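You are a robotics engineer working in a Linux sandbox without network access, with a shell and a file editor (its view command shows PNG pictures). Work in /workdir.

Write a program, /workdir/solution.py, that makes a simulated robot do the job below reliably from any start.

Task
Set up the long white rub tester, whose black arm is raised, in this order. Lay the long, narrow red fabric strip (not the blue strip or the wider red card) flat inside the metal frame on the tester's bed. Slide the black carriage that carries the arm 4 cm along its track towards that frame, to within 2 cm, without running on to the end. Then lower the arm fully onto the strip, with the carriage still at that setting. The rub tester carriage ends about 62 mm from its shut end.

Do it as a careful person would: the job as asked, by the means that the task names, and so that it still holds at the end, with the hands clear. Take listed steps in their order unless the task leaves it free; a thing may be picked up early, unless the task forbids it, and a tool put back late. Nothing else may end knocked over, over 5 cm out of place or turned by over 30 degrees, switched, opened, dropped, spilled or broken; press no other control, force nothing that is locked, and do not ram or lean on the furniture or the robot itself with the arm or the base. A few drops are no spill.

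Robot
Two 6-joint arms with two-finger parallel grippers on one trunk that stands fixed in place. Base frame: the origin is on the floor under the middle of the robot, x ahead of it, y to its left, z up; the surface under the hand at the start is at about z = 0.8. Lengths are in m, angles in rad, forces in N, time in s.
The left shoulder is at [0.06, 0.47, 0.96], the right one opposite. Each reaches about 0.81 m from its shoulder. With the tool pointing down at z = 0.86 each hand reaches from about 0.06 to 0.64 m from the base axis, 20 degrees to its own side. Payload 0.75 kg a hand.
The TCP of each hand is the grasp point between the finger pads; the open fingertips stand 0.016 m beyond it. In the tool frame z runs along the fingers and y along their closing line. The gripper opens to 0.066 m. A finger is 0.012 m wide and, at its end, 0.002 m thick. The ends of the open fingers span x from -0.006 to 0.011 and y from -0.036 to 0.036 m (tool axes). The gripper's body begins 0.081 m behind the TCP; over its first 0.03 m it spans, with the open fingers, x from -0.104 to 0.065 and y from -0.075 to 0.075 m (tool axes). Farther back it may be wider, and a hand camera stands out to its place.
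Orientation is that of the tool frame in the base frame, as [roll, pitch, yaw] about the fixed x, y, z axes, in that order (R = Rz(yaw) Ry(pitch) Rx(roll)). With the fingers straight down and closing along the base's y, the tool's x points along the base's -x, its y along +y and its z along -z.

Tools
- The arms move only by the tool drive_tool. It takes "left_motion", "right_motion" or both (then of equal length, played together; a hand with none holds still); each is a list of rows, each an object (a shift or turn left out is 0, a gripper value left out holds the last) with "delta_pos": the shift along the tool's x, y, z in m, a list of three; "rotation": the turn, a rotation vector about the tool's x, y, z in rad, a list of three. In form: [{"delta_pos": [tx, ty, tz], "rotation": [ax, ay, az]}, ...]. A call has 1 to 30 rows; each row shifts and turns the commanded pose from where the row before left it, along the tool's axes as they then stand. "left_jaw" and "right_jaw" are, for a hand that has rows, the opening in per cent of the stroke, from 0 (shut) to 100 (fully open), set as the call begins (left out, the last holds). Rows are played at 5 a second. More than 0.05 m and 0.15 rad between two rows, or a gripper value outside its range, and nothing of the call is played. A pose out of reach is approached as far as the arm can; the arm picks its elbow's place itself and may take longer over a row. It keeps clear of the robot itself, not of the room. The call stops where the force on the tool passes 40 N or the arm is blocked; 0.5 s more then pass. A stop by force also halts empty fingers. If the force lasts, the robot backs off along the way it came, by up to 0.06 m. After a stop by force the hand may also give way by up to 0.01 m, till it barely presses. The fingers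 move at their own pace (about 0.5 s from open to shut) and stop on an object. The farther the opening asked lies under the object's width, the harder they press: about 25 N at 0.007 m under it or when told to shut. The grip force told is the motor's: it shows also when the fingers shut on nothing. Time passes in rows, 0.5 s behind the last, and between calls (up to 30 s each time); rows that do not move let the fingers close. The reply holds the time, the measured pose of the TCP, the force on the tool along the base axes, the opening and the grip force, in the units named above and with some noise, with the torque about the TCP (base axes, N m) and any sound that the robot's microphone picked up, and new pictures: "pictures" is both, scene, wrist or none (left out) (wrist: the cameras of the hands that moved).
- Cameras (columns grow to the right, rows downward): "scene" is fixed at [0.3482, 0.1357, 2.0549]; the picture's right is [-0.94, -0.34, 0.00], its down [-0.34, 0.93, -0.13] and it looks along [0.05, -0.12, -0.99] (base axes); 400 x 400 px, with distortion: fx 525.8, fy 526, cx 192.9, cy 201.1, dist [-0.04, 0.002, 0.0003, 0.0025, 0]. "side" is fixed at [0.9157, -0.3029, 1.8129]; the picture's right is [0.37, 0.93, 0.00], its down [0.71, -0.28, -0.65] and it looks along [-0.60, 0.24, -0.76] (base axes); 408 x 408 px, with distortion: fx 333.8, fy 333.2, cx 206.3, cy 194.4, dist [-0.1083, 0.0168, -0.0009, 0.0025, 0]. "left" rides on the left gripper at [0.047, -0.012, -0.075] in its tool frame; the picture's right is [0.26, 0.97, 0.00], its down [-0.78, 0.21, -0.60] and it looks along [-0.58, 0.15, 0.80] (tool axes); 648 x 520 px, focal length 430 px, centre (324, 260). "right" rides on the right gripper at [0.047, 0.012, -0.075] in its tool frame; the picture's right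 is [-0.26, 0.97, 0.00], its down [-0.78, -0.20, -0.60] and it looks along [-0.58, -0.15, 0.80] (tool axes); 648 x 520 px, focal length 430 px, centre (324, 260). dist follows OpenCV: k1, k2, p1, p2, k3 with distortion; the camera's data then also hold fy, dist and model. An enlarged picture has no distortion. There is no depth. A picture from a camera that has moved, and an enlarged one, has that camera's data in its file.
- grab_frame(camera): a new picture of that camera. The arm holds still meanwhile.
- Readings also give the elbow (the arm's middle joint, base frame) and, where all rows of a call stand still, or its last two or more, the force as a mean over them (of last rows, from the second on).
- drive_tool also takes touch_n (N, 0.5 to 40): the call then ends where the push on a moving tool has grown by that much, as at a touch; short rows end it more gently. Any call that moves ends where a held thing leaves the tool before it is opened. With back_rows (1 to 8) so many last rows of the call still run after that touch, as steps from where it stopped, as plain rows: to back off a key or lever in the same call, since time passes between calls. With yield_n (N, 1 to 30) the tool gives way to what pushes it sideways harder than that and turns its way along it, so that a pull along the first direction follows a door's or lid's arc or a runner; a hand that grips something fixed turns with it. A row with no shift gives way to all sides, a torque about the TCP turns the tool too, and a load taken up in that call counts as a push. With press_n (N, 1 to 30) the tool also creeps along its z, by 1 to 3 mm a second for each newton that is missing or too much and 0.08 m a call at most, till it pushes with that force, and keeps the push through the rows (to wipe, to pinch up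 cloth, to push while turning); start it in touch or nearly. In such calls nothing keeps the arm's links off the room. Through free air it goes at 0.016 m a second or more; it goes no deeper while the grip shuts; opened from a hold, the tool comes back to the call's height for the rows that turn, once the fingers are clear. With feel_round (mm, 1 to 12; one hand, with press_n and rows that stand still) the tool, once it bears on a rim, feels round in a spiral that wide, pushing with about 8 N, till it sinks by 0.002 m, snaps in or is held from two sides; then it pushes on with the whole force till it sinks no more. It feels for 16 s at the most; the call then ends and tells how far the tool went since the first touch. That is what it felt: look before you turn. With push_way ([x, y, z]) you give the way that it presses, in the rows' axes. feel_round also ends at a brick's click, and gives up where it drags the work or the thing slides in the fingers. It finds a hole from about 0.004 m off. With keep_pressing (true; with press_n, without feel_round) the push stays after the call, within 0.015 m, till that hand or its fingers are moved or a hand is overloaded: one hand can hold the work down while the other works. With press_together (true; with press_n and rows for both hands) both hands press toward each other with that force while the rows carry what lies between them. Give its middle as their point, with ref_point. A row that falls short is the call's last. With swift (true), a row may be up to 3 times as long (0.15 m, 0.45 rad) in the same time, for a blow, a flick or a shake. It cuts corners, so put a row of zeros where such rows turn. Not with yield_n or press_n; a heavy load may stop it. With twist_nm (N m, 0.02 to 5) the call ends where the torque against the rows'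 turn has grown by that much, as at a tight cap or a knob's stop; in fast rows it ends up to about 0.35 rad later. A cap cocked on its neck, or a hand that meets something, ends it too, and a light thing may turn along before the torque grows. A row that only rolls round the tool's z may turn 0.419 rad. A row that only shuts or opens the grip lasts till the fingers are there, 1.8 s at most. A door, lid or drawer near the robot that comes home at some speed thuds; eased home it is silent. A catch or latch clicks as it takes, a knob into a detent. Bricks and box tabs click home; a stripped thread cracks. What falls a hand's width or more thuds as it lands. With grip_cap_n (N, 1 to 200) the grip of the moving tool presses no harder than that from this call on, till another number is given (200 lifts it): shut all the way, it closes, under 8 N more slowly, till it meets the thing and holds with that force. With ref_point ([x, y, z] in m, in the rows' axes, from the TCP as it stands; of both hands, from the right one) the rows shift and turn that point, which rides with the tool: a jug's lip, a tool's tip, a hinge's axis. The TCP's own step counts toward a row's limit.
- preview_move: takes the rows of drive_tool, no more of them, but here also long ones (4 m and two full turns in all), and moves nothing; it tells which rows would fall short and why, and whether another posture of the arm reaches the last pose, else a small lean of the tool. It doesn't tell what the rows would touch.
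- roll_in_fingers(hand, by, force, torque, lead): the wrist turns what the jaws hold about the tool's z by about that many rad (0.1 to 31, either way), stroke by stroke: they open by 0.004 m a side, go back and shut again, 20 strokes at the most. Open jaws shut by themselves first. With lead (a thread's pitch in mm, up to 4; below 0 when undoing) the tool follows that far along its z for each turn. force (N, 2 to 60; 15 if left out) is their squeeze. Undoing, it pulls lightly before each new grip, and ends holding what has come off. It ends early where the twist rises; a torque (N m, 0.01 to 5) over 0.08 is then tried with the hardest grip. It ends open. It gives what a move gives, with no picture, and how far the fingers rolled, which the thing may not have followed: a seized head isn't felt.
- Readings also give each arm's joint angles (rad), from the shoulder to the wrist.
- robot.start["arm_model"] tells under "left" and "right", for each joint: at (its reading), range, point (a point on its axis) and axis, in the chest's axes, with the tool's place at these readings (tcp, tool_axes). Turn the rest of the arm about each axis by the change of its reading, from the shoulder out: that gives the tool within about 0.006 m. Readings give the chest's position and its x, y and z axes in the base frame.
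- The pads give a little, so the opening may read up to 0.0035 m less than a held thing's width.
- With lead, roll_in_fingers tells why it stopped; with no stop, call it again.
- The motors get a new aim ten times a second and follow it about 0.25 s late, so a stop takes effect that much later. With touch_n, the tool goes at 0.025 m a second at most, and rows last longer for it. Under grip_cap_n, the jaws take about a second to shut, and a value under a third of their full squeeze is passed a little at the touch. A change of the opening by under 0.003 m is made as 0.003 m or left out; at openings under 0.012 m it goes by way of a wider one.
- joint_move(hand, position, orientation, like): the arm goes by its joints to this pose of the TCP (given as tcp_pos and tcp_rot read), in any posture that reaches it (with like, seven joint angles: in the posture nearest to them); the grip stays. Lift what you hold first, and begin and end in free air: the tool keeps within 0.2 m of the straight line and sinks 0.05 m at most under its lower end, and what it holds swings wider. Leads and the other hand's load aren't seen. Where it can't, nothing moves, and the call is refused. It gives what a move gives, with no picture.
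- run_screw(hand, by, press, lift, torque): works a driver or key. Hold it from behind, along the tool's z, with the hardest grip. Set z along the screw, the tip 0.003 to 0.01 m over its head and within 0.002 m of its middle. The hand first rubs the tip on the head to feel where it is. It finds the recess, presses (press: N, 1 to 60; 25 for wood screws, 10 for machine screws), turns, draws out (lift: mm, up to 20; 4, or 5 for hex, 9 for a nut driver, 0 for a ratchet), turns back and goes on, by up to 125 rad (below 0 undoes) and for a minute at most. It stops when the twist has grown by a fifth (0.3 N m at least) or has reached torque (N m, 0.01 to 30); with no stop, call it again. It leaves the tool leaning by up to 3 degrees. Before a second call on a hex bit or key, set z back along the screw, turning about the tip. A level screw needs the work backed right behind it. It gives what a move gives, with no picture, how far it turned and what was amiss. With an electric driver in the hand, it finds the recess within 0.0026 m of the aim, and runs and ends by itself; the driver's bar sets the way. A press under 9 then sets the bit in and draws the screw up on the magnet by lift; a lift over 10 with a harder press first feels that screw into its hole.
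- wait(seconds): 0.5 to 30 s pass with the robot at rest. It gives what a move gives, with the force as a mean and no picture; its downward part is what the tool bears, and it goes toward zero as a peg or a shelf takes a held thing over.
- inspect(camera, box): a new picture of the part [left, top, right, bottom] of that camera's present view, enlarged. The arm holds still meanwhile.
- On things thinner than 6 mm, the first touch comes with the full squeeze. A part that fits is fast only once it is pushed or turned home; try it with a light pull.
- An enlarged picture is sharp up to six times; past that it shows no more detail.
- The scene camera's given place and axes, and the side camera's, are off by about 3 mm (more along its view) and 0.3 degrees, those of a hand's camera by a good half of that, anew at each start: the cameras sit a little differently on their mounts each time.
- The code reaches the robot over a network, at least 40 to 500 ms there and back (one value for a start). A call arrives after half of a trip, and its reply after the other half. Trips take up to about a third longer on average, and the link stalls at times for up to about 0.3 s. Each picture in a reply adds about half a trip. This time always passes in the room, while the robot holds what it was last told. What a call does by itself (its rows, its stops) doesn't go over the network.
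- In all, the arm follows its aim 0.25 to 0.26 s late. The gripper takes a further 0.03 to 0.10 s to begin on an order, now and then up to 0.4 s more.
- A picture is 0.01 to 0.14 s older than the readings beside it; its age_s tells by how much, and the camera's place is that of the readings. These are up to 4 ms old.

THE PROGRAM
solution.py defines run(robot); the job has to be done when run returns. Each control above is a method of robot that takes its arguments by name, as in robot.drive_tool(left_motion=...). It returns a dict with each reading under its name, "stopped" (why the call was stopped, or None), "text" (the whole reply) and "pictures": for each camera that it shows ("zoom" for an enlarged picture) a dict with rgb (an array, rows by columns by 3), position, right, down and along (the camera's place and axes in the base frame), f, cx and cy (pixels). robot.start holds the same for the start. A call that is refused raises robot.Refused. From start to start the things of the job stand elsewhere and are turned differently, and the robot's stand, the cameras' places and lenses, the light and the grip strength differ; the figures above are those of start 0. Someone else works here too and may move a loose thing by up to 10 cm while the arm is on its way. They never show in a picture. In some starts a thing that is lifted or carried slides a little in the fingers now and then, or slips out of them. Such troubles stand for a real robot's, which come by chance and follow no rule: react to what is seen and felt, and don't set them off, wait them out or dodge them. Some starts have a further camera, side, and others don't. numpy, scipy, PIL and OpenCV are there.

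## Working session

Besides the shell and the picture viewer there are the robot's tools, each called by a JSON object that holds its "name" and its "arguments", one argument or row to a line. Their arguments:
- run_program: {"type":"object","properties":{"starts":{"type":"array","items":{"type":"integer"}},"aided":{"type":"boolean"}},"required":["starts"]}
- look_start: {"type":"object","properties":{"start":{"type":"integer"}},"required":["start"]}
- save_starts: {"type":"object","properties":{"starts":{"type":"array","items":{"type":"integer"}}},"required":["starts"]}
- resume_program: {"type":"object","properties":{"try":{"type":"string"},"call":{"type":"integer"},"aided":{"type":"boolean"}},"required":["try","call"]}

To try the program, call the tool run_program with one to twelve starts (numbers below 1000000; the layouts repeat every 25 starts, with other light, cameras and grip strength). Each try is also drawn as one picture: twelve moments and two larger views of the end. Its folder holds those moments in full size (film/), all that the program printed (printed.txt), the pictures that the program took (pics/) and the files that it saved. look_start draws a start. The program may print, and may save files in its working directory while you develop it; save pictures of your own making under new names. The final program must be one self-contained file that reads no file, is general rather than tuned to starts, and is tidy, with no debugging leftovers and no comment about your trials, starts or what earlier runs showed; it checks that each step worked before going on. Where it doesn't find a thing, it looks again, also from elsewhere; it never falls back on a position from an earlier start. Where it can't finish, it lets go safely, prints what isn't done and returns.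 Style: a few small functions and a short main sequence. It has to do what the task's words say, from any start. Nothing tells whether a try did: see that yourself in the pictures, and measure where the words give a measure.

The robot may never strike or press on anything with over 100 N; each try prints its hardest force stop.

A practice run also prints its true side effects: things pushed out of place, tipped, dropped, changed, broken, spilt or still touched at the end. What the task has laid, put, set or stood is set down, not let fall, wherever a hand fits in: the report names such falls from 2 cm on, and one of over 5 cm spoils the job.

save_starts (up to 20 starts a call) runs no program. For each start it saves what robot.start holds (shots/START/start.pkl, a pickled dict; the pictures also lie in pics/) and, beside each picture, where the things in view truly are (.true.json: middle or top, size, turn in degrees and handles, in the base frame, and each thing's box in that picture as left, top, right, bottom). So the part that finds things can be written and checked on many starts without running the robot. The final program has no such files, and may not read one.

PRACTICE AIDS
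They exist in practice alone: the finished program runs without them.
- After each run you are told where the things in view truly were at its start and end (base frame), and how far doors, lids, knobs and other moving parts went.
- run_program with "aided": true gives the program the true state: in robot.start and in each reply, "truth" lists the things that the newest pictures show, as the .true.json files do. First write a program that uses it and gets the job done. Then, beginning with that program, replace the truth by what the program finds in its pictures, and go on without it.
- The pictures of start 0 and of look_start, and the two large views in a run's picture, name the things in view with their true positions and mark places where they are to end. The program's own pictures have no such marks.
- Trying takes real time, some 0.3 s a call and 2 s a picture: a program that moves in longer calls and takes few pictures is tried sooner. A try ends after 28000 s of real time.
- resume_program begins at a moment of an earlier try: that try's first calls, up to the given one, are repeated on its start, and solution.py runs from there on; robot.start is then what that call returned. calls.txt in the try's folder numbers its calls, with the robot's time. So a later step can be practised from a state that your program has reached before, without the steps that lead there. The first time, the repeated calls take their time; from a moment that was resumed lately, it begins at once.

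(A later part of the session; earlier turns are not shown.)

```bash
cd /workdir; cat > truths.py <<'E'
import json,glob,pickle,numpy as np
def truth(n):
    out=[]
    seen=set()
    for c in ('scene','side','left','right'):
        try: d=json.load(open(f'shots/{n}/pics/000_{c}.true.json'))
        except FileNotFoundError: continue
        for t in d['things']:
            k=(t['name'],tuple(t.get('centre',t.get('top'))))
            if k not in seen:
                seen.add(k); out.append(t)
    return out
if __name__=='__main__':
  for n in range(40):
    s=pickle.load(open(f'shots/{n}/start.pkl','rb'))
    print(n,list(s['pictures']),s['pictures']['scene']['position'],s['pictures']['scene']['rgb'].shape,s['pictures']['scene']['f'], s['chest position'], s['left_tcp_pos'])
    for t in truth(n):
        print('    ',{k:v for k,v in t.items() if k not in('box','size','tilt','moves','foot_top_z')})
E
python3 truths.py
```

```text
0 ['scene', 'right', 'left', 'side'] [0.3482 0.1357 2.0549] (400, 400, 3) 525.8 [-0.0001, -0.0001, 0.96] [0.3005, 0.4699, 1.1582]
     {'name': 'rub specimen', 'centre': [0.39, -0.074, 0.803], 'yaw': 0.0}
     {'name': 'rub tester bed', 'top': [0.55, -0.135, 0.862], 'yaw': -90.0}
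     {'name': 'rub tester carriage', 'centre': [0.558, 0.271, 0.878], 'axis': [0.0, -1.0, 0.0], 'now': 0.0216, 'shut_open': [0.0, 0.102]}
     {'name': 'rub tester arm', 'centre': [0.55, 0.132, 1.066], 'handles': [[0.55, 0.066, 1.18]], 'axis': [-1.0, 0.0, 0.0], 'pivot': [0.55, 0.271, 0.904], 'now': 49.2, 'shut_open': [-1.0, 50.0]}
     {'name': 'rub specimen', 'centre': [0.37, 0.238, 0.803], 'yaw': 90.0}
1 ['scene', 'right', 'left', 'side'] [0.5968 0.0282 2.0246] (400, 400, 3) 301.3 [-0.0, -0.0, 0.9598] [0.3003, 0.4701, 1.158]
     {'name': 'rub specimen', 'centre': [0.352, -0.139, 0.803], 'yaw': -79.0}
     {'name': 'rub tester bed', 'top': [0.55, -0.135, 0.862], 'yaw': -90.0}
     {'name': 'rub tester carriage', 'centre': [0.558, 0.271, 0.878], 'axis': [0.0, -1.0, 0.0], 'now': 0.0216, 'shut_open': [0.0, 0.102]}
     {'name': 'rub tester arm', 'centre': [0.55, 0.132, 1.066], 'handles': [[0.55, 0.066, 1.18]], 'axis': [-1.0, 0.0, 0.0], 'pivot': [0.55, 0.271, 0.904], 'now': 49.2, 'shut_open': [-1.0, 50.0]}
2 ['scene', 'right', 'left', 'side'] [ 0.7349 -0.2093  2.3358] (400, 400, 3) 525.8 [-0.0, -0.0001, 0.9601] [0.3004, 0.4699, 1.1577]
     {'name': 'rub specimen', 'centre': [0.377, -0.124, 0.803], 'yaw': 62.0}
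     {'name': 'rub tester bed', 'top': [0.55, -0.135, 0.862], 'yaw': -90.0}
     {'name': 'rub tester carriage', 'centre': [0.558, 0.271, 0.878], 'axis': [0.0, -1.0, 0.0], 'now': 0.0216, 'shut_open': [0.0, 0.102]}
     {'name': 'rub tester arm', 'centre': [0.55, 0.132, 1.066], 'handles': [[0.55, 0.066, 1.18]], 'axis': [-1.0, 0.0, 0.0], 'pivot': [0.55, 0.271, 0.904], 'now': 49.2, 'shut_open': [-1.0, 50.0]}
3 ['scene', 'right', 'left', 'side'] [0.7879 0.1815 2.3205] (400, 400, 3) 433.8 [-0.0002, -0.0002, 0.96] [0.3004, 0.4704, 1.1578]
     {'name': 'rub specimen', 'centre': [0.378, -0.199, 0.803], 'yaw': -165.0}
     {'name': 'rub tester bed', 'top': [0.55, -0.135, 0.862], 'yaw': -90.0}
     {'name': 'rub tester carriage', 'centre': [0.558, 0.271, 0.878], 'axis': [0.0, -1.0, 0.0], 'now': 0.0216, 'shut_open': [0.0, 0.102]}
     {'name': 'rub tester arm', 'centre': [0.55, 0.132, 1.066], 'handles': [[0.55, 0.066, 1.18]], 'axis': [-1.0, 0.0, 0.0], 'pivot': [0.55, 0.271, 0.904], 'now': 49.2, 'shut_open': [-1.0, 50.0]}
4 ['scene', 'right', 'left', 'side'] [ 0.5998 -0.0069  2.0332] (400, 400, 3) 304.7 [-0.0002, -0.0, 0.9601] [0.3002, 0.4697, 1.1583]
     {'name': 'rub specimen', 'centre': [0.402, -0.171, 0.803], 'yaw': 65.0}
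     {'name': 'rub tester bed', 'top': [0.55, -0.135, 0.862], 'yaw': -90.0}
     {'name': 'rub tester carriage', 'centre': [0.558, 0.271, 0.878], 'axis': [0.0, -1.0, 0.0], 'now': 0.0216, 'shut_open': [0.0, 0.102]}
     {'name': 'rub tester arm', 'centre': [0.55, 0.132, 1.066], 'handles': [[0.55, 0.066, 1.18]], 'axis': [-1.0, 0.0, 0.0], 'pivot': [0.55, 0.271, 0.904], 'now': 49.2, 'shut_open': [-1.0, 50.0]}
5 ['scene', 'right', 'left', 'side'] [ 0.6077 -0.1732  2.0018] (400, 400, 3) 325.8 [0.0001, -0.0002, 0.96] [0.3001, 0.4697, 1.158]
     {'name': 'rub specimen', 'centre': [0.335, -0.147, 0.803], 'yaw': 76.0}
     {'name': 'rub tester bed', 'top': [0.55, -0.135, 0.862], 'yaw': -90.0}
     {'name': 'rub tester carriage', 'centre': [0.558, 0.271, 0.878], 'axis': [0.0, -1.0, 0.0], 'now': 0.0216, 'shut_open': [0.0, 0.102]}
     {'name': 'rub tester arm', 'centre': [0.55, 0.132, 1.066], 'handles': [[0.55, 0.066, 1.18]], 'axis': [-1.0, 0.0, 0.0], 'pivot': [0.55, 0.271, 0.904], 'now': 49.2, 'shut_open': [-1.0, 50.0]}
6 ['scene', 'right', 'left', 'side'] [0.578  0.0215 2.0289] (400, 400, 3) 302.5 [-0.0, 0.0001, 0.9599] [0.3002, 0.4702, 1.1582]
     {'name': 'rub specimen', 'centre': [0.363, -0.157, 0.803], 'yaw': 79.0}
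     {'name': 'rub tester bed', 'top': [0.55, -0.135, 0.862], 'yaw': -90.0}
     {'name': 'rub tester carriage', 'centre': [0.558, 0.271, 0.878], 'axis': [0.0, -1.0, 0.0], 'now': 0.0216, 'shut_open': [0.0, 0.102]}
     {'name': 'rub tester arm', 'centre': [0.55, 0.132, 1.066], 'handles': [[0.55, 0.066, 1.18]], 'axis': [-1.0, 0.0, 0.0], 'pivot': [0.55, 0.271, 0.904], 'now': 49.2, 'shut_open': [-1.0, 50.0]}
7 ['scene', 'right', 'left', 'side'] [ 0.684  -0.1736  1.9928] (400, 400, 3) 321.6 [-0.0001, 0.0, 0.9601] [0.3004, 0.4696, 1.1575]
     {'name': 'rub specimen', 'centre': [0.414, -0.038, 0.803], 'yaw': 43.0}
     {'name': 'rub tester bed', 'top': [0.55, -0.135, 0.862], 'yaw': -90.0}
     {'name': 'rub tester carriage', 'centre': [0.558, 0.271, 0.878], 'axis': [0.0, -1.0, 0.0], 'now': 0.0216, 'shut_open': [0.0, 0.102]}
     {'name': 'rub tester arm', 'centre': [0.55, 0.132, 1.066], 'handles': [[0.55, 0.066, 1.18]], 'axis': [-1.0, 0.0, 0.0], 'pivot': [0.55, 0.271, 0.904], 'now': 49.2, 'shut_open': [-1.0, 50.0]}
8 ['scene', 'right', 'left', 'side'] [0.1849 0.0032 2.0466] (400, 400, 3) 450.6 [0.0, 0.0001, 0.96] [0.3004, 0.4704, 1.1575]
     {'name': 'rub specimen', 'centre': [0.36, -0.059, 0.803], 'yaw': 46.0}
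     {'name': 'rub tester bed', 'top': [0.55, -0.135, 0.862], 'yaw': -90.0}
     {'name': 'rub tester carriage', 'centre': [0.558, 0.271, 0.878], 'axis': [0.0, -1.0, 0.0], 'now': 0.0216, 'shut_open': [0.0, 0.102]}
     {'name': 'rub tester arm', 'centre': [0.55, 0.132, 1.066], 'handles': [[0.55, 0.066, 1.18]], 'axis': [-1.0, 0.0, 0.0], 'pivot': [0.55, 0.271, 0.904], 'now': 49.2, 'shut_open': [-1.0, 50.0]}
9 ['scene', 'right', 'left', 'side'] [0.8249 0.193  2.3141] (400, 400, 3) 436.5 [0.0, -0.0, 0.9601] [0.3001, 0.4704, 1.1579]
     {'name': 'rub specimen', 'centre': [0.416, -0.171, 0.803], 'yaw': -47.0}
     {'name': 'rub tester bed', 'top': [0.55, -0.135, 0.862], 'yaw': -90.0}
     {'name': 'rub tester carriage', 'centre': [0.558, 0.271, 0.878], 'axis': [0.0, -1.0, 0.0], 'now': 0.0216, 'shut_open': [0.0, 0.102]}
     {'name': 'rub tester arm', 'centre': [0.55, 0.132, 1.066], 'handles': [[0.55, 0.066, 1.18]], 'axis': [-1.0, 0.0, 0.0], 'pivot': [0.55, 0.271, 0.904], 'now': 49.2, 'shut_open': [-1.0, 50.0]}
10 ['scene', 'right', 'left', 'side'] [ 0.5773 -0.25    2.0001] (400, 400, 3) 497.9 [-0.0001, 0.0, 0.9601] [0.3002, 0.4703, 1.1582]
     {'name': 'rub specimen', 'centre': [0.399, -0.148, 0.803], 'yaw': 0.0}
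     {'name': 'rub tester bed', 'top': [0.55, -0.135, 0.862], 'yaw': -90.0}
     {'name': 'rub tester carriage', 'centre': [0.558, 0.271, 0.878], 'axis': [0.0, -1.0, 0.0], 'now': 0.0216, 'shut_open': [0.0, 0.102]}
     {'name': 'rub tester arm', 'centre': [0.55, 0.132, 1.066], 'handles': [[0.55, 0.066, 1.18]], 'axis': [-1.0, 0.0, 0.0], 'pivot': [0.55, 0.271, 0.904], 'now': 49.2, 'shut_open': [-1.0, 50.0]}
11 ['scene', 'right', 'left', 'side'] [0.6384 0.0727 2.0132] (400, 400, 3) 301.9 [0.0001, -0.0, 0.9601] [0.3004, 0.4701, 1.1577]
     {'name': 'rub specimen', 'centre': [0.375, -0.093, 0.803], 'yaw': 165.0}
     {'name': 'rub tester bed', 'top': [0.55, -0.135, 0.862], 'yaw': -90.0}
     {'name': 'rub tester carriage', 'centre': [0.558, 0.271, 0.878], 'axis': [0.0, -1.0, 0.0], 'now': 0.0216, 'shut_open': [0.0, 0.102]}
     {'name': 'rub tester arm', 'centre': [0.55, 0.132, 1.066], 'handles': [[0.55, 0.066, 1.18]], 'axis': [-1.0, 0.0, 0.0], 'pivot': [0.55, 0.271, 0.904], 'now': 49.2, 'shut_open': [-1.0, 50.0]}
     {'name': 'rub specimen', 'centre': [0.37, 0.254, 0.803], 'yaw': 90.0}
12 ['scene', 'right', 'left', 'side'] [0.6021 0.022  2.032 ] (400, 400, 3) 509.0 [0.0, 0.0, 0.96] [0.3002, 0.4704, 1.1578]
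     {'name': 'rub specimen', 'centre': [0.414, 0.06, 0.803], 'yaw': 47.0}
     {'name': 'rub tester bed', 'top': [0.55, -0.085, 0.862], 'yaw': -90.0}
     {'name': 'rub tester carriage', 'centre': [0.558, 0.321, 0.878], 'axis': [0.0, -1.0, 0.0], 'now': 0.0216, 'shut_open': [0.0, 0.102]}
     {'name': 'rub tester arm', 'centre': [0.55, 0.182, 1.066], 'handles': [[0.55, 0.116, 1.18]], 'axis': [-1.0, 0.0, 0.0], 'pivot': [0.55, 0.321, 0.904], 'now': 49.2, 'shut_open': [-1.0, 50.0]}
     {'name': 'rub specimen', 'centre': [0.37, 0.358, 0.803], 'yaw': 90.0}
13 ['scene', 'right', 'left', 'side'] [ 0.8106 -0.2032  2.3106] (400, 400, 3) 436.2 [-0.0, 0.0001, 0.9601] [0.3005, 0.47, 1.1581]
     {'name': 'rub specimen', 'centre': [0.381, -0.231, 0.803], 'yaw': -13.0}
     {'name': 'rub tester bed', 'top': [0.55, -0.135, 0.862], 'yaw': -90.0}
     {'name': 'rub tester carriage', 'centre': [0.558, 0.271, 0.878], 'axis': [0.0, -1.0, 0.0], 'now': 0.0216, 'shut_open': [0.0, 0.102]}
     {'name': 'rub tester arm', 'centre': [0.55, 0.132, 1.066], 'handles': [[0.55, 0.066, 1.18]], 'axis': [-1.0, 0.0, 0.0], 'pivot': [0.55, 0.271, 0.904], 'now': 49.2, 'shut_open': [-1.0, 50.0]}
14 ['scene', 'right', 'left', 'side'] [ 0.3233 -0.067   2.0594] (400, 400, 3) 510.4 [-0.0001, -0.0, 0.9599] [0.3001, 0.47, 1.1582]
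     {'name': 'rub specimen', 'centre': [0.414, -0.12, 0.803], 'yaw': 47.0}
     {'name': 'rub tester bed', 'top': [0.55, -0.135, 0.862], 'yaw': -90.0}
     {'name': 'rub tester carriage', 'centre': [0.558, 0.271, 0.878], 'axis': [0.0, -1.0, 0.0], 'now': 0.0216, 'shut_open': [0.0, 0.102]}
     {'name': 'rub tester arm', 'centre': [0.55, 0.132, 1.066], 'handles': [[0.55, 0.066, 1.18]], 'axis': [-1.0, 0.0, 0.0], 'pivot': [0.55, 0.271, 0.904], 'now': 49.2, 'shut_open': [-1.0, 50.0]}
     {'name': 'rub specimen', 'centre': [0.37, 0.236, 0.803], 'yaw': 90.0}
15 ['scene', 'right', 'left', 'side'] [0.5774 0.1001 2.0334] (400, 400, 3) 422.6 [-0.0, 0.0001, 0.96] [0.3005, 0.4701, 1.1578]
     {'name': 'rub specimen', 'centre': [0.401, -0.143, 0.803], 'yaw': 60.0}
     {'name': 'rub tester bed', 'top': [0.55, -0.135, 0.862], 'yaw': -90.0}
     {'name': 'rub tester carriage', 'centre': [0.558, 0.271, 0.878], 'axis': [0.0, -1.0, 0.0], 'now': 0.0216, 'shut_open': [0.0, 0.102]}
     {'name': 'rub tester arm', 'centre': [0.55, 0.132, 1.066], 'handles': [[0.55, 0.066, 1.18]], 'axis': [-1.0, 0.0, 0.0], 'pivot': [0.55, 0.271, 0.904], 'now': 49.2, 'shut_open': [-1.0, 50.0]}
16 ['scene', 'right', 'left', 'side'] [ 0.323  -0.1218  2.0561] (400, 400, 3) 441.3 [-0.0001, -0.0001, 0.9599] [0.3001, 0.4698, 1.1582]
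     {'name': 'rub specimen', 'centre': [0.401, -0.249, 0.803], 'yaw': -104.0}
     {'name': 'rub tester bed', 'top': [0.55, -0.135, 0.862], 'yaw': -90.0}
     {'name': 'rub tester carriage', 'centre': [0.558, 0.271, 0.878], 'axis': [0.0, -1.0, 0.0], 'now': 0.0216, 'shut_open': [0.0, 0.102]}
     {'name': 'rub tester arm', 'centre': [0.55, 0.132, 1.066], 'handles': [[0.55, 0.066, 1.18]], 'axis': [-1.0, 0.0, 0.0], 'pivot': [0.55, 0.271, 0.904], 'now': 49.2, 'shut_open': [-1.0, 50.0]}
17 ['scene', 'right', 'left', 'side'] [ 0.5561 -0.0712  2.0333] (400, 400, 3) 517.4 [-0.0001, -0.0001, 0.9599] [0.3001, 0.4697, 1.1583]
     {'name': 'rub specimen', 'centre': [0.36, -0.093, 0.803], 'yaw': -124.0}
     {'name': 'rub tester bed', 'top': [0.55, -0.135, 0.862], 'yaw': -90.0}
     {'name': 'rub tester carriage', 'centre': [0.558, 0.271, 0.878], 'axis': [0.0, -1.0, 0.0], 'now': 0.0216, 'shut_open': [0.0, 0.102]}
     {'name': 'rub tester arm', 'centre': [0.55, 0.132, 1.066], 'handles': [[0.55, 0.066, 1.18]], 'axis': [-1.0, 0.0, 0.0], 'pivot': [0.55, 0.271, 0.904], 'now': 49.2, 'shut_open': [-1.0, 50.0]}
18 ['scene', 'right', 'left', 'side'] [0.5707 0.0492 2.0319] (400, 400, 3) 437.3 [0.0001, -0.0001, 0.96] [0.3004, 0.4699, 1.1576]
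     {'name': 'rub specimen', 'centre': [0.365, -0.026, 0.803], 'yaw': 92.0}
     {'name': 'rub tester bed', 'top': [0.55, -0.135, 0.862], 'yaw': -90.0}
     {'name': 'rub tester carriage', 'centre': [0.558, 0.271, 0.878], 'axis': [0.0, -1.0, 0.0], 'now': 0.0216, 'shut_open': [0.0, 0.102]}
     {'name': 'rub tester arm', 'centre': [0.55, 0.132, 1.066], 'handles': [[0.55, 0.066, 1.18]], 'axis': [-1.0, 0.0, 0.0], 'pivot': [0.55, 0.271, 0.904], 'now': 49.2, 'shut_open': [-1.0, 50.0]}
19 ['scene', 'right', 'left', 'side'] [0.5874 0.1768 2.014 ] (400, 400, 3) 505.1 [-0.0, -0.0, 0.9601] [0.3005, 0.4695, 1.1581]
     {'name': 'rub specimen', 'centre': [0.378, -0.187, 0.803], 'yaw': 172.0}
     {'name': 'rub tester bed', 'top': [0.55, -0.135, 0.862], 'yaw': -90.0}
     {'name': 'rub tester carriage', 'centre': [0.558, 0.271, 0.878], 'axis': [0.0, -1.0, 0.0], 'now': 0.0216, 'shut_open': [0.0, 0.102]}
     {'name': 'rub tester arm', 'centre': [0.55, 0.132, 1.066], 'handles': [[0.55, 0.066, 1.18]], 'axis': [-1.0, 0.0, 0.0], 'pivot': [0.55, 0.271, 0.904], 'now': 49.2, 'shut_open': [-1.0, 50.0]}
20 ['scene', 'right', 'left', 'side'] [0.5603 0.0445 2.0393] (400, 400, 3) 525.8 [0.0001, 0.0001, 0.9601] [0.3004, 0.4696, 1.1578]
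     {'name': 'rub specimen', 'centre': [0.367, -0.223, 0.803], 'yaw': -90.0}
     {'name': 'rub tester bed', 'top': [0.55, -0.135, 0.862], 'yaw': -90.0}
     {'name': 'rub tester carriage', 'centre': [0.558, 0.271, 0.878], 'axis': [0.0, -1.0, 0.0], 'now': 0.0216, 'shut_open': [0.0, 0.102]}
     {'name': 'rub tester arm', 'centre': [0.55, 0.132, 1.066], 'handles': [[0.55, 0.066, 1.18]], 'axis': [-1.0, 0.0, 0.0], 'pivot': [0.55, 0.271, 0.904], 'now': 49.2, 'shut_open': [-1.0, 50.0]}
21 ['scene', 'right', 'left', 'side'] [0.3184 0.0892 2.0569] (400, 400, 3) 490.6 [-0.0, -0.0, 0.96] [0.3003, 0.4702, 1.1579]
     {'name': 'rub specimen', 'centre': [0.409, -0.234, 0.803], 'yaw': 90.0}
     {'name': 'rub tester bed', 'top': [0.55, -0.135, 0.862], 'yaw': -90.0}
     {'name': 'rub tester carriage', 'centre': [0.558, 0.271, 0.878], 'axis': [0.0, -1.0, 0.0], 'now': 0.0216, 'shut_open': [0.0, 0.102]}
     {'name': 'rub tester arm', 'centre': [0.55, 0.132, 1.066], 'handles': [[0.55, 0.066, 1.18]], 'axis': [-1.0, 0.0, 0.0], 'pivot': [0.55, 0.271, 0.904], 'now': 49.2, 'shut_open': [-1.0, 50.0]}
22 ['scene', 'right', 'left', 'side'] [0.5529 0.0632 2.0443] (400, 400, 3) 525.8 [0.0001, -0.0, 0.96] [0.3007, 0.4695, 1.158]
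     {'name': 'rub specimen', 'centre': [0.405, -0.109, 0.803], 'yaw': -50.0}
     {'name': 'rub tester bed', 'top': [0.55, -0.135, 0.862], 'yaw': -90.0}
     {'name': 'rub tester carriage', 'centre': [0.558, 0.271, 0.878], 'axis': [0.0, -1.0, 0.0], 'now': 0.0216, 'shut_open': [0.0, 0.102]}
     {'name': 'rub tester arm', 'centre': [0.55, 0.132, 1.066], 'handles': [[0.55, 0.066, 1.18]], 'axis': [-1.0, 0.0, 0.0], 'pivot': [0.55, 0.271, 0.904], 'now': 49.2, 'shut_open': [-1.0, 50.0]}
23 ['scene', 'right', 'left', 'side'] [ 0.6284 -0.0517  2.0212] (400, 400, 3) 303.5 [-0.0001, 0.0, 0.9601] [0.3004, 0.4703, 1.1585]
     {'name': 'rub specimen', 'centre': [0.39, -0.063, 0.803], 'yaw': -132.0}
     {'name': 'rub tester bed', 'top': [0.55, -0.135, 0.862], 'yaw': -90.0}
     {'name': 'rub tester carriage', 'centre': [0.558, 0.271, 0.878], 'axis': [0.0, -1.0, 0.0], 'now': 0.0216, 'shut_open': [0.0, 0.102]}
     {'name': 'rub tester arm', 'centre': [0.55, 0.132, 1.066], 'handles': [[0.55, 0.066, 1.18]], 'axis': [-1.0, 0.0, 0.0], 'pivot': [0.55, 0.271, 0.904], 'now': 49.2, 'shut_open': [-1.0, 50.0]}
24 ['scene', 'right', 'left', 'side'] [0.659  0.0626 2.0184] (400, 400, 3) 306.2 [-0.0, 0.0, 0.96] [0.3006, 0.4704, 1.1578]
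     {'name': 'rub specimen', 'centre': [0.423, -0.073, 0.803], 'yaw': 85.0}
     {'name': 'rub tester bed', 'top': [0.55, -0.135, 0.862], 'yaw': -90.0}
     {'name': 'rub tester carriage', 'centre': [0.558, 0.271, 0.878], 'axis': [0.0, -1.0, 0.0], 'now': 0.0216, 'shut_open': [0.0, 0.102]}
     {'name': 'rub tester arm', 'centre': [0.55, 0.132, 1.066], 'handles': [[0.55, 0.066, 1.18]], 'axis': [-1.0, 0.0, 0.0], 'pivot': [0.55, 0.271, 0.904], 'now': 49.2, 'shut_open': [-1.0, 50.0]}
25 ['scene', 'right', 'left', 'side'] [ 0.4327 -0.0158  2.0615] (400, 400, 3) 525.8 [-0.0001, 0.0001, 0.9598] [0.3005, 0.4698, 1.1581]
     {'name': 'rub specimen', 'centre': [0.39, -0.074, 0.803], 'yaw': 0.0}
     {'name': 'rub tester bed', 'top': [0.55, -0.135, 0.862], 'yaw': -90.0}
     {'name': 'rub tester carriage', 'centre': [0.558, 0.271, 0.878], 'axis': [0.0, -1.0, 0.0], 'now': 0.0216, 'shut_open': [0.0, 0.102]}
     {'name': 'rub tester arm', 'centre': [0.55, 0.132, 1.066], 'handles': [[0.55, 0.066, 1.18]], 'axis': [-1.0, 0.0, 0.0], 'pivot': [0.55, 0.271, 0.904], 'now': 49.2, 'shut_open': [-1.0, 50.0]}
     {'name': 'rub specimen', 'centre': [0.37, 0.238, 0.803], 'yaw': 90.0}
26 ['scene', 'right', 'left', 'side'] [ 0.5846 -0.015   2.0285] (400, 400, 3) 300.9 [-0.0, -0.0002, 0.9601] [0.3004, 0.4699, 1.1581]
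     {'name': 'rub specimen', 'centre': [0.352, -0.139, 0.803], 'yaw': -79.0}
     {'name': 'rub tester bed', 'top': [0.55, -0.135, 0.862], 'yaw': -90.0}
     {'name': 'rub tester carriage', 'centre': [0.558, 0.271, 0.878], 'axis': [0.0, -1.0, 0.0], 'now': 0.0216, 'shut_open': [0.0, 0.102]}
     {'name': 'rub tester arm', 'centre': [0.55, 0.132, 1.066], 'handles': [[0.55, 0.066, 1.18]], 'axis': [-1.0, 0.0, 0.0], 'pivot': [0.55, 0.271, 0.904], 'now': 49.2, 'shut_open': [-1.0, 50.0]}
27 ['scene', 'right', 'left', 'side'] [ 0.6621 -0.0553  2.0076] (400, 400, 3) 304.0 [0.0, 0.0001, 0.96] [0.3003, 0.4699, 1.1579]
     {'name': 'rub specimen', 'centre': [0.377, -0.124, 0.803], 'yaw': 62.0}
     {'name': 'rub tester bed', 'top': [0.55, -0.135, 0.862], 'yaw': -90.0}
     {'name': 'rub tester carriage', 'centre': [0.558, 0.271, 0.878], 'axis': [0.0, -1.0, 0.0], 'now': 0.0216, 'shut_open': [0.0, 0.102]}
     {'name': 'rub tester arm', 'centre': [0.55, 0.132, 1.066], 'handles': [[0.55, 0.066, 1.18]], 'axis': [-1.0, 0.0, 0.0], 'pivot': [0.55, 0.271, 0.904], 'now': 49.2, 'shut_open': [-1.0, 50.0]}
28 ['scene', 'right', 'left', 'side'] [ 0.7786 -0.1505  2.3284] (400, 400, 3) 427.2 [0.0001, 0.0, 0.96] [0.3002, 0.4704, 1.1578]
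     {'name': 'rub specimen', 'centre': [0.378, -0.199, 0.803], 'yaw': -165.0}
     {'name': 'rub tester bed', 'top': [0.55, -0.135, 0.862], 'yaw': -90.0}
     {'name': 'rub tester carriage', 'centre': [0.558, 0.271, 0.878], 'axis': [0.0, -1.0, 0.0], 'now': 0.0216, 'shut_open': [0.0, 0.102]}
     {'name': 'rub tester arm', 'centre': [0.55, 0.132, 1.066], 'handles': [[0.55, 0.066, 1.18]], 'axis': [-1.0, 0.0, 0.0], 'pivot': [0.55, 0.271, 0.904], 'now': 49.2, 'shut_open': [-1.0, 50.0]}
29 ['scene', 'right', 'left', 'side'] [0.5958 0.0868 2.0301] (400, 400, 3) 443.7 [0.0001, 0.0001, 0.96] [0.3003, 0.4698, 1.1582]
     {'name': 'rub specimen', 'centre': [0.402, -0.171, 0.803], 'yaw': 65.0}
     {'name': 'rub tester bed', 'top': [0.55, -0.135, 0.862], 'yaw': -90.0}
     {'name': 'rub tester carriage', 'centre': [0.558, 0.271, 0.878], 'axis': [0.0, -1.0, 0.0], 'now': 0.0216, 'shut_open': [0.0, 0.102]}
     {'name': 'rub tester arm', 'centre': [0.55, 0.132, 1.066], 'handles': [[0.55, 0.066, 1.18]], 'axis': [-1.0, 0.0, 0.0], 'pivot': [0.55, 0.271, 0.904], 'now': 49.2, 'shut_open': [-1.0, 50.0]}
30 ['scene', 'right', 'left', 'side'] [0.5783 0.0884 2.0234] (400, 400, 3) 428.4 [-0.0, -0.0, 0.9599] [0.3002, 0.4697, 1.1578]
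     {'name': 'rub specimen', 'centre': [0.335, -0.147, 0.803], 'yaw': 76.0}
     {'name': 'rub tester bed', 'top': [0.55, -0.135, 0.862], 'yaw': -90.0}
     {'name': 'rub tester carriage', 'centre': [0.558, 0.271, 0.878], 'axis': [0.0, -1.0, 0.0], 'now': 0.0216, 'shut_open': [0.0, 0.102]}
     {'name': 'rub tester arm', 'centre': [0.55, 0.132, 1.066], 'handles': [[0.55, 0.066, 1.18]], 'axis': [-1.0, 0.0, 0.0], 'pivot': [0.55, 0.271, 0.904], 'now': 49.2, 'shut_open': [-1.0, 50.0]}
31 ['scene', 'right', 'left', 'side'] [ 0.6683 -0.1255  1.9915] (400, 400, 3) 371.1 [-0.0, -0.0001, 0.9599] [0.3002, 0.4704, 1.1581]
     {'name': 'rub specimen', 'centre': [0.363, -0.157, 0.803], 'yaw': 79.0}
     {'name': 'rub tester bed', 'top': [0.55, -0.135, 0.862], 'yaw': -90.0}
     {'name': 'rub tester carriage', 'centre': [0.558, 0.271, 0.878], 'axis': [0.0, -1.0, 0.0], 'now': 0.0216, 'shut_open': [0.0, 0.102]}
     {'name': 'rub tester arm', 'centre': [0.55, 0.132, 1.066], 'handles': [[0.55, 0.066, 1.18]], 'axis': [-1.0, 0.0, 0.0], 'pivot': [0.55, 0.271, 0.904], 'now': 49.2, 'shut_open': [-1.0, 50.0]}
32 ['scene', 'right', 'left', 'side'] [ 0.8602 -0.1634  2.3059] (400, 400, 3) 429.1 [0.0, -0.0, 0.96] [0.3005, 0.4697, 1.1575]
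     {'name': 'rub specimen', 'centre': [0.414, -0.038, 0.803], 'yaw': 43.0}
     {'name': 'rub tester bed', 'top': [0.55, -0.135, 0.862], 'yaw': -90.0}
     {'name': 'rub tester carriage', 'centre': [0.558, 0.271, 0.878], 'axis': [0.0, -1.0, 0.0], 'now': 0.0216, 'shut_open': [0.0, 0.102]}
     {'name': 'rub tester arm', 'centre': [0.55, 0.132, 1.066], 'handles': [[0.55, 0.066, 1.18]], 'axis': [-1.0, 0.0, 0.0], 'pivot': [0.55, 0.271, 0.904], 'now': 49.2, 'shut_open': [-1.0, 50.0]}
33 ['scene', 'right', 'left', 'side'] [ 0.5684 -0.1217  2.0248] (400, 400, 3) 519.1 [0.0002, -0.0, 0.9602] [0.3004, 0.4701, 1.1576]
     {'name': 'rub specimen', 'centre': [0.36, -0.059, 0.803], 'yaw': 46.0}
     {'name': 'rub tester bed', 'top': [0.55, -0.135, 0.862], 'yaw': -90.0}
     {'name': 'rub tester carriage', 'centre': [0.558, 0.271, 0.878], 'axis': [0.0, -1.0, 0.0], 'now': 0.0216, 'shut_open': [0.0, 0.102]}
     {'name': 'rub tester arm', 'centre': [0.55, 0.132, 1.066], 'handles': [[0.55, 0.066, 1.18]], 'axis': [-1.0, 0.0, 0.0], 'pivot': [0.55, 0.271, 0.904], 'now': 49.2, 'shut_open': [-1.0, 50.0]}
34 ['scene', 'right', 'left', 'side'] [ 0.7916 -0.2348  2.3191] (400, 400, 3) 450.3 [-0.0, -0.0, 0.9599] [0.3003, 0.4702, 1.1579]
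     {'name': 'rub specimen', 'centre': [0.416, -0.171, 0.803], 'yaw': -47.0}
     {'name': 'rub tester bed', 'top': [0.55, -0.135, 0.862], 'yaw': -90.0}
     {'name': 'rub tester carriage', 'centre': [0.558, 0.271, 0.878], 'axis': [0.0, -1.0, 0.0], 'now': 0.0216, 'shut_open': [0.0, 0.102]}
     {'name': 'rub tester arm', 'centre': [0.55, 0.132, 1.066], 'handles': [[0.55, 0.066, 1.18]], 'axis': [-1.0, 0.0, 0.0], 'pivot': [0.55, 0.271, 0.904], 'now': 49.2, 'shut_open': [-1.0, 50.0]}
35 ['scene', 'right', 'left', 'side'] [ 0.7991 -0.1667  2.3221] (400, 400, 3) 431.8 [-0.0001, 0.0001, 0.9601] [0.3002, 0.4702, 1.1584]
     {'name': 'rub specimen', 'centre': [0.399, -0.148, 0.803], 'yaw': 0.0}
     {'name': 'rub tester bed', 'top': [0.55, -0.135, 0.862], 'yaw': -90.0}
     {'name': 'rub tester carriage', 'centre': [0.558, 0.271, 0.878], 'axis': [0.0, -1.0, 0.0], 'now': 0.0216, 'shut_open': [0.0, 0.102]}
     {'name': 'rub tester arm', 'centre': [0.55, 0.132, 1.066], 'handles': [[0.55, 0.066, 1.18]], 'axis': [-1.0, 0.0, 0.0], 'pivot': [0.55, 0.271, 0.904], 'now': 49.2, 'shut_open': [-1.0, 50.0]}
36 ['scene', 'right', 'left', 'side'] [ 0.5401 -0.0409  2.0415] (400, 400, 3) 525.8 [0.0001, 0.0001, 0.9599] [0.3005, 0.4704, 1.1577]
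     {'name': 'rub specimen', 'centre': [0.375, -0.093, 0.803], 'yaw': 165.0}
     {'name': 'rub tester bed', 'top': [0.55, -0.135, 0.862], 'yaw': -90.0}
     {'name': 'rub tester carriage', 'centre': [0.558, 0.271, 0.878], 'axis': [0.0, -1.0, 0.0], 'now': 0.0216, 'shut_open': [0.0, 0.102]}
     {'name': 'rub tester arm', 'centre': [0.55, 0.132, 1.066], 'handles': [[0.55, 0.066, 1.18]], 'axis': [-1.0, 0.0, 0.0], 'pivot': [0.55, 0.271, 0.904], 'now': 49.2, 'shut_open': [-1.0, 50.0]}
     {'name': 'rub specimen', 'centre': [0.37, 0.254, 0.803], 'yaw': 90.0}
37 ['scene', 'right', 'left', 'side'] [ 0.5704 -0.0484  2.0384] (400, 400, 3) 470.1 [-0.0001, 0.0, 0.9601] [0.3001, 0.4703, 1.1582]
     {'name': 'rub specimen', 'centre': [0.414, 0.06, 0.803], 'yaw': 47.0}
     {'name': 'rub tester bed', 'top': [0.55, -0.085, 0.862], 'yaw': -90.0}
     {'name': 'rub tester carriage', 'centre': [0.558, 0.321, 0.878], 'axis': [0.0, -1.0, 0.0], 'now': 0.0216, 'shut_open': [0.0, 0.102]}
     {'name': 'rub tester arm', 'centre': [0.55, 0.182, 1.066], 'handles': [[0.55, 0.116, 1.18]], 'axis': [-1.0, 0.0, 0.0], 'pivot': [0.55, 0.321, 0.904], 'now': 49.2, 'shut_open': [-1.0, 50.0]}
     {'name': 'rub specimen', 'centre': [0.37, 0.358, 0.803], 'yaw': 90.0}
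38 ['scene', 'right', 'left', 'side'] [ 0.6129 -0.0056  2.0257] (400, 400, 3) 303.8 [-0.0001, -0.0001, 0.9602] [0.3006, 0.4698, 1.158]
     {'name': 'rub specimen', 'centre': [0.381, -0.231, 0.803], 'yaw': -13.0}
     {'name': 'rub tester bed', 'top': [0.55, -0.135, 0.862], 'yaw': -90.0}
     {'name': 'rub tester carriage', 'centre': [0.558, 0.271, 0.878], 'axis': [0.0, -1.0, 0.0], 'now': 0.0216, 'shut_open': [0.0, 0.102]}
     {'name': 'rub tester arm', 'centre': [0.55, 0.132, 1.066], 'handles': [[0.55, 0.066, 1.18]], 'axis': [-1.0, 0.0, 0.0], 'pivot': [0.55, 0.271, 0.904], 'now': 49.2, 'shut_open': [-1.0, 50.0]}
39 ['scene', 'right', 'left', 'side'] [ 0.6529 -0.2103  1.9937] (400, 400, 3) 358.8 [-0.0001, -0.0002, 0.9602] [0.3, 0.4703, 1.1582]
     {'name': 'rub specimen', 'centre': [0.414, -0.12, 0.803], 'yaw': 47.0}
     {'name': 'rub tester bed', 'top': [0.55, -0.135, 0.862], 'yaw': -90.0}
     {'name': 'rub tester carriage', 'centre': [0.558, 0.271, 0.878], 'axis': [0.0, -1.0, 0.0], 'now': 0.0216, 'shut_open': [0.0, 0.102]}
     {'name': 'rub tester arm', 'centre': [0.55, 0.132, 1.066], 'handles': [[0.55, 0.066, 1.18]], 'axis': [-1.0, 0.0, 0.0], 'pivot': [0.55, 0.271, 0.904], 'now': 49.2, 'shut_open': [-1.0, 50.0]}
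     {'name': 'rub specimen', 'centre': [0.37, 0.236, 0.803], 'yaw': 90.0}
```

```bash
cd /workdir; mkdir -p v; python3 -c "
import pickle,numpy as np,cv2
for g in range(3):
    ims=[]
    for n in range(g*12,g*12+12):
        s=pickle.load(open(f'shots/{n}/start.pkl','rb'))
        im=cv2.resize(s['pictures']['scene']['rgb'],(400,400)).copy()
        cv2.putText(im,str(n),(5,25),0,0.8,(255,255,0),2)
        ims.append(im)
    cv2.imwrite(f'v/sc{g}.png',np.vstack([np.hstack(ims[i*4:i*4+4]) for i in range(3)])[...,::-1])
"
```

```text
(no output)
```

View /workdir/v/sc0.png

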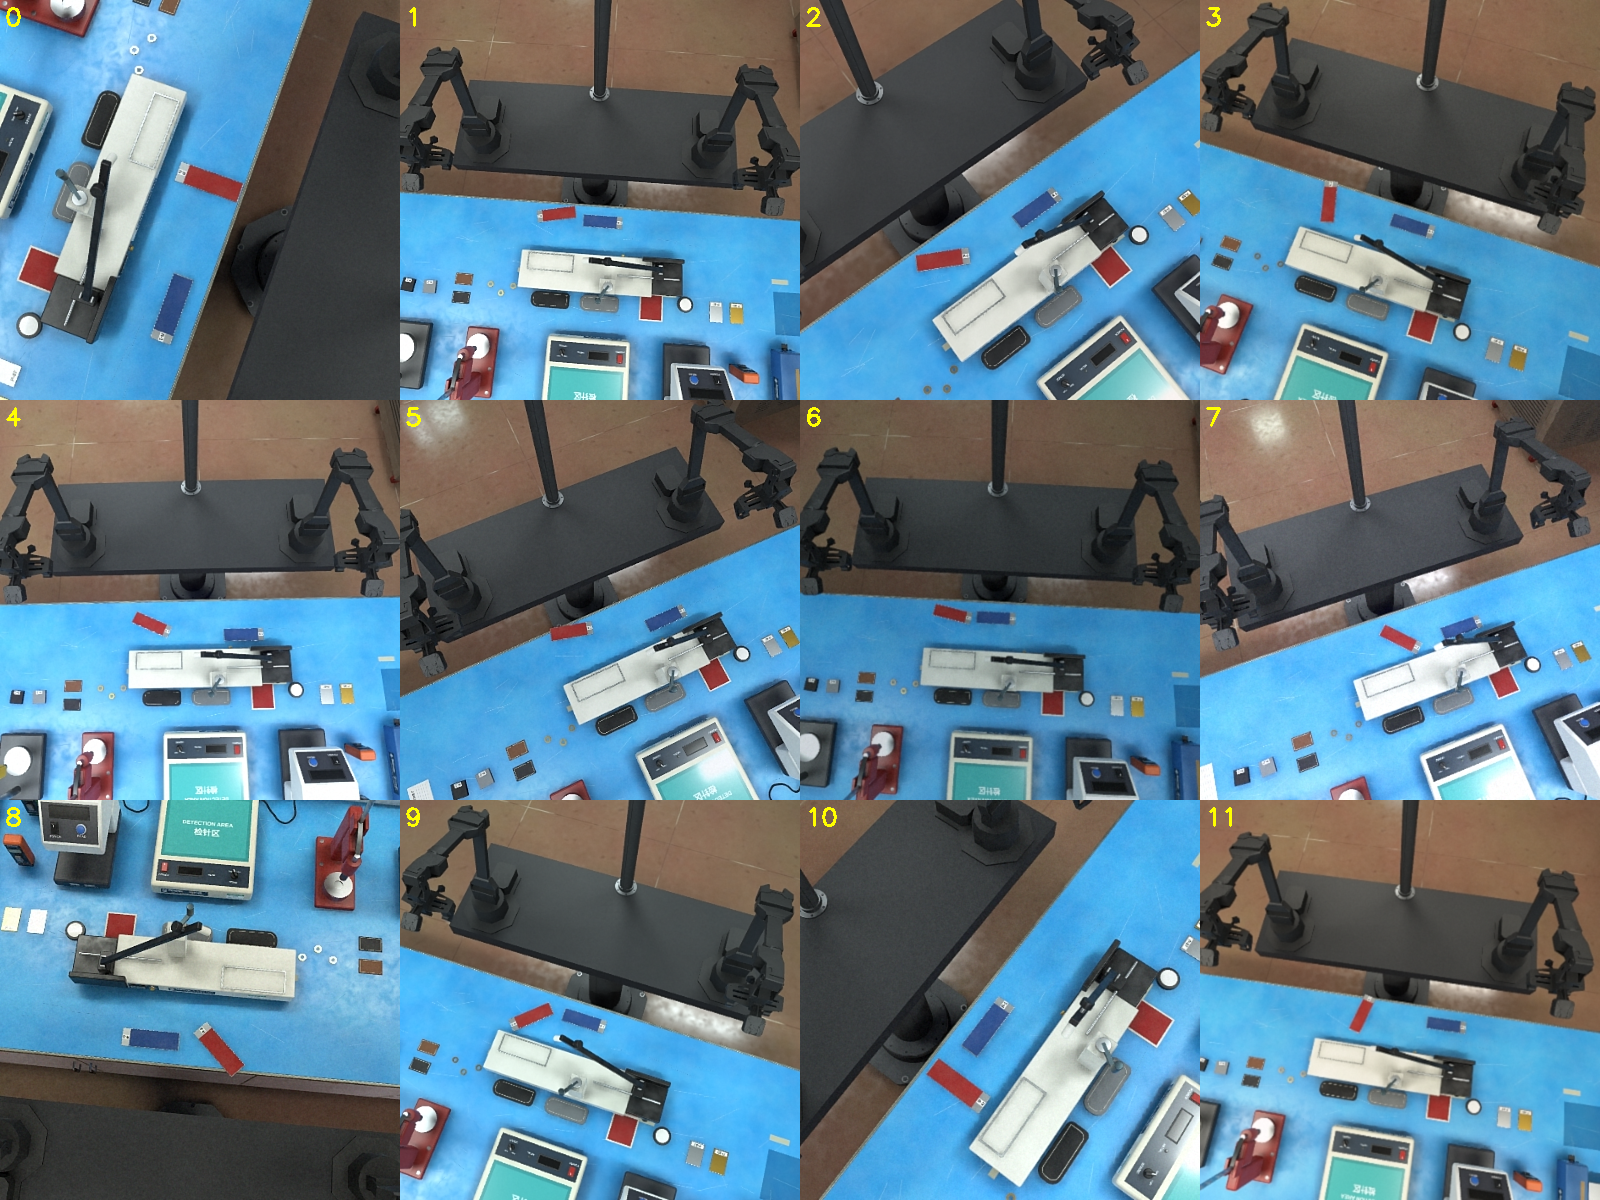

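View /workdir/v/sc1.png

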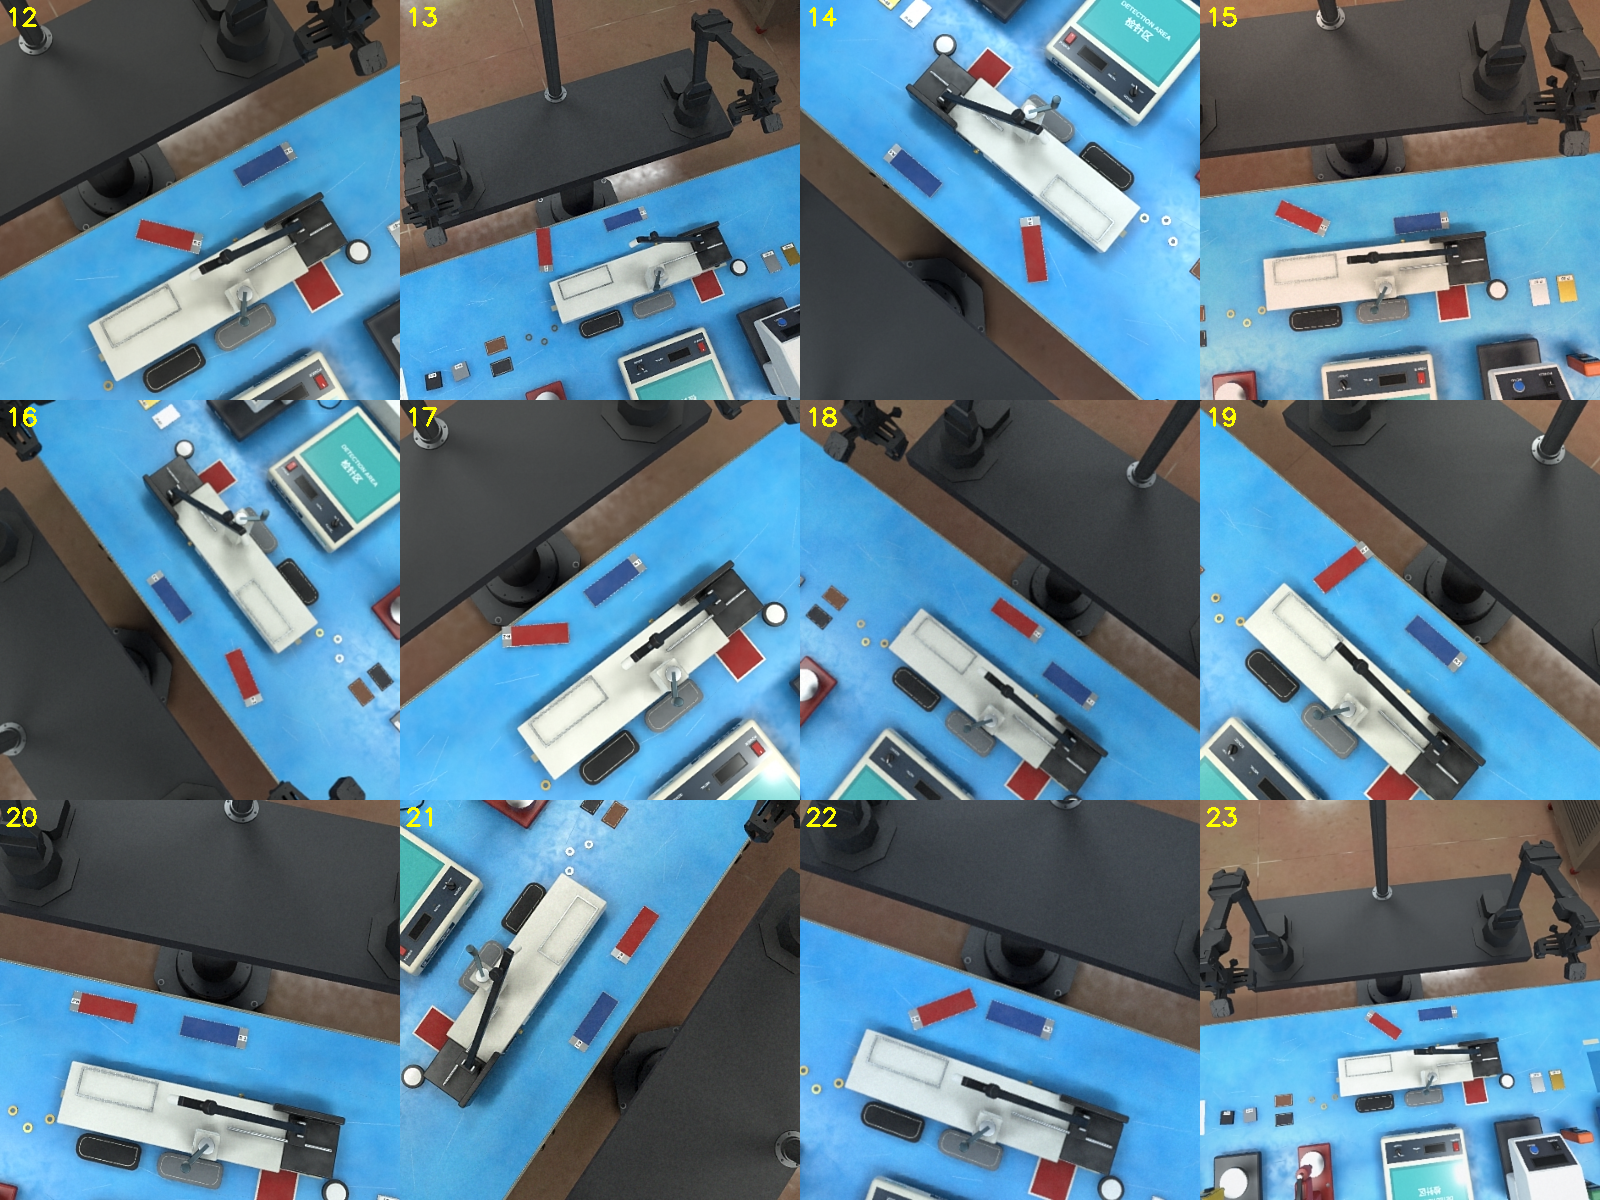

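```bash
cd /workdir; cat > solution.py <<'E'
import numpy as np, pickle
def proj(p,P):
    d=np.array(P)-p['position']; z=d@p['along']
    return np.array([p['cx']+p['f']*(d@p['right'])/z,p['cy']+p['f']*(d@p['down'])/z])
def run(robot):
    print([m for m in dir(robot) if not m.startswith('_')])
    for cam in ('scene','side'):
        p=robot.start['pictures'][cam]
        for P,h in (([0.55,-0.135,0.862],40),([0.55,0.27,0.88],35),([0.55,0.08,1.15],35),([0.39,-0.074,0.8],40),([0.55,0.05,0.9],100)):
            u=proj(p,P)
            r=robot.inspect(camera=cam,box=[int(u[0]-h),int(u[1]-h),int(u[0]+h),int(u[1]+h)])
            z=r['pictures']['zoom']
            print(r['text'],{k:(v if k!='rgb' else v.shape) for k,v in z.items()}, list(r))
E
```

```text
(no output)
```

{"name": "run_program", "arguments": {
  "starts": [0],
  "aided": true
}}

```text
start 0: the program ran to its end; ended at 6 s after 10 calls; force stops 0; side effects: none; picture: runs/004_start0/film.png
truly, at the start (base frame, m): rub specimen middle [0.39, -0.074, 0.803], turned 0.0 degrees; rub tester bed top [0.55, -0.135, 0.862], turned -90.0 degrees; rub tester carriage middle [0.558, 0.271, 0.878], slid to 0.0216 (shut 0.0, open 0.102); rub tester arm middle [0.55, 0.132, 1.066], turned to 49.2 degrees (shut -1.0, open 50.0); rub specimen middle [0.37, 0.238, 0.803], turned 90.0 degrees
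truly, at the end (base frame, m): rub specimen middle [0.39, -0.074, 0.803], turned 0.0 degrees; rub tester bed top [0.55, -0.135, 0.862], turned -90.0 degrees; rub tester carriage middle [0.558, 0.271, 0.878], slid to 0.0216 (shut 0.0, open 0.102); rub tester arm middle [0.55, 0.132, 1.066], turned to 49.2 degrees (shut -1.0, open 50.0); rub specimen middle [0.37, 0.238, 0.803], turned 90.0 degrees
truly, parts that move: rub tester carriage slides from 0 (shut) to 102 (open) mm: 21.6 at the start, 21.6 to 21.6 on the way, 21.6 at the end; rub tester arm turns from -1 (shut) to 50 (open) degrees: 49.2 at the start, 49.2 to 49.2 on the way, 49.2 at the end
'cy': 290.5, 'age_s': 0.027, 'rgb': (400, 400, 3)} ['stopped', 'text', '5.00 times; it has an f, cx and cy of its own', 'truth', 'pictures']
1.98 times; it has an f, cx and cy of its own {'position': array([0.3482, 0.1357, 2.0549]), 'right': array([-0.9387, -0.3447,  0.    ]), 'down': array([-0.3417,  0.9305, -0.1321]), 'along': array([ 0.0455, -0.124 , -0.9912]), 'f': 1043.7, 'cx': 346.2, 'cy': 198.1, 'age_s': 0.029, 'rgb': (400, 400, 3)} ['stopped', 'text', '1.98 times; it has an f, cx and cy of its own', 'truth', 'pictures']
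4.90 times; it has an f, cx and cy of its own {'position': array([ 0.9157, -0.3029,  1.8129]), 'right': array([0.3698, 0.9291, 0.    ]), 'down': array([ 0.707 , -0.2814, -0.6488]), 'along': array([-0.6029,  0.2399, -0.7609]), 'f': 1634.9, 'cx': 171.2, 'cy': -318.7, 'age_s': 0.023, 'rgb': (408, 408, 3)} ['stopped', 'text', '4.90 times; it has an f, cx and cy of its own', 'truth', 'pictures']
5.49 times; it has an f, cx and cy of its own {'position': array([ 0.9157, -0.3029,  1.8129]), 'right': array([0.3698, 0.9291, 0.    ]), 'down': array([ 0.707 , -0.2814, -0.6488]), 'along': array([-0.6029,  0.2399, -0.7609]), 'f': 1832.7, 'cx': -490.0, 'cy': -121.7, 'age_s': 0.048, 'rgb': (408, 408, 3)} ['stopped', 'text', '5.49 times; it has an f, cx and cy of its own', 'truth', 'pictures']
5.67 times; it has an f, cx and cy of its own {'position': array([ 0.9157, -0.3029,  1.8129]), 'right': array([0.3698, 0.9291, 0.    ]), 'down': array([ 0.707 , -0.2814, -0.6488]), 'along': array([-0.6029,  0.2399, -0.7609]), 'f': 1891.6, 'cx': -310.4, 'cy': 55.8, 'age_s': 0.027, 'rgb': (408, 408, 3)} ['stopped', 'text', '5.67 times; it has an f, cx and cy of its own', 'truth', 'pictures']
5.00 times; it has an f, cx and cy of its own {'position': array([ 0.9157, -0.3029,  1.8129]), 'right': array([0.3698, 0.9291, 0.    ]), 'down': array([ 0.707 , -0.2814, -0.6488]), 'along': array([-0.6029,  0.2399, -0.7609]), 'f': 1670.2, 'cx': 180.7, 'cy': -118.4, 'age_s': 0.032, 'rgb': (408, 408, 3)} ['stopped', 'text', '5.00 times; it has an f, cx and cy of its own', 'truth', 'pictures']
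1.93 times; it has an f, cx and cy of its own {'position': array([ 0.9157, -0.3029,  1.8129]), 'right': array([0.3698, 0.9291, 0.    ]), 'down': array([ 0.707 , -0.2814, -0.6488]), 'along': array([-0.6029,  0.2399, -0.7609]), 'f': 643.8, 'cx': 73.7, 'cy': 44.0, 'age_s': 0.024, 'rgb': (408, 408, 3)} ['stopped', 'text', '1.93 times; it has an f, cx and cy of its own', 'truth', 'pictures']
```

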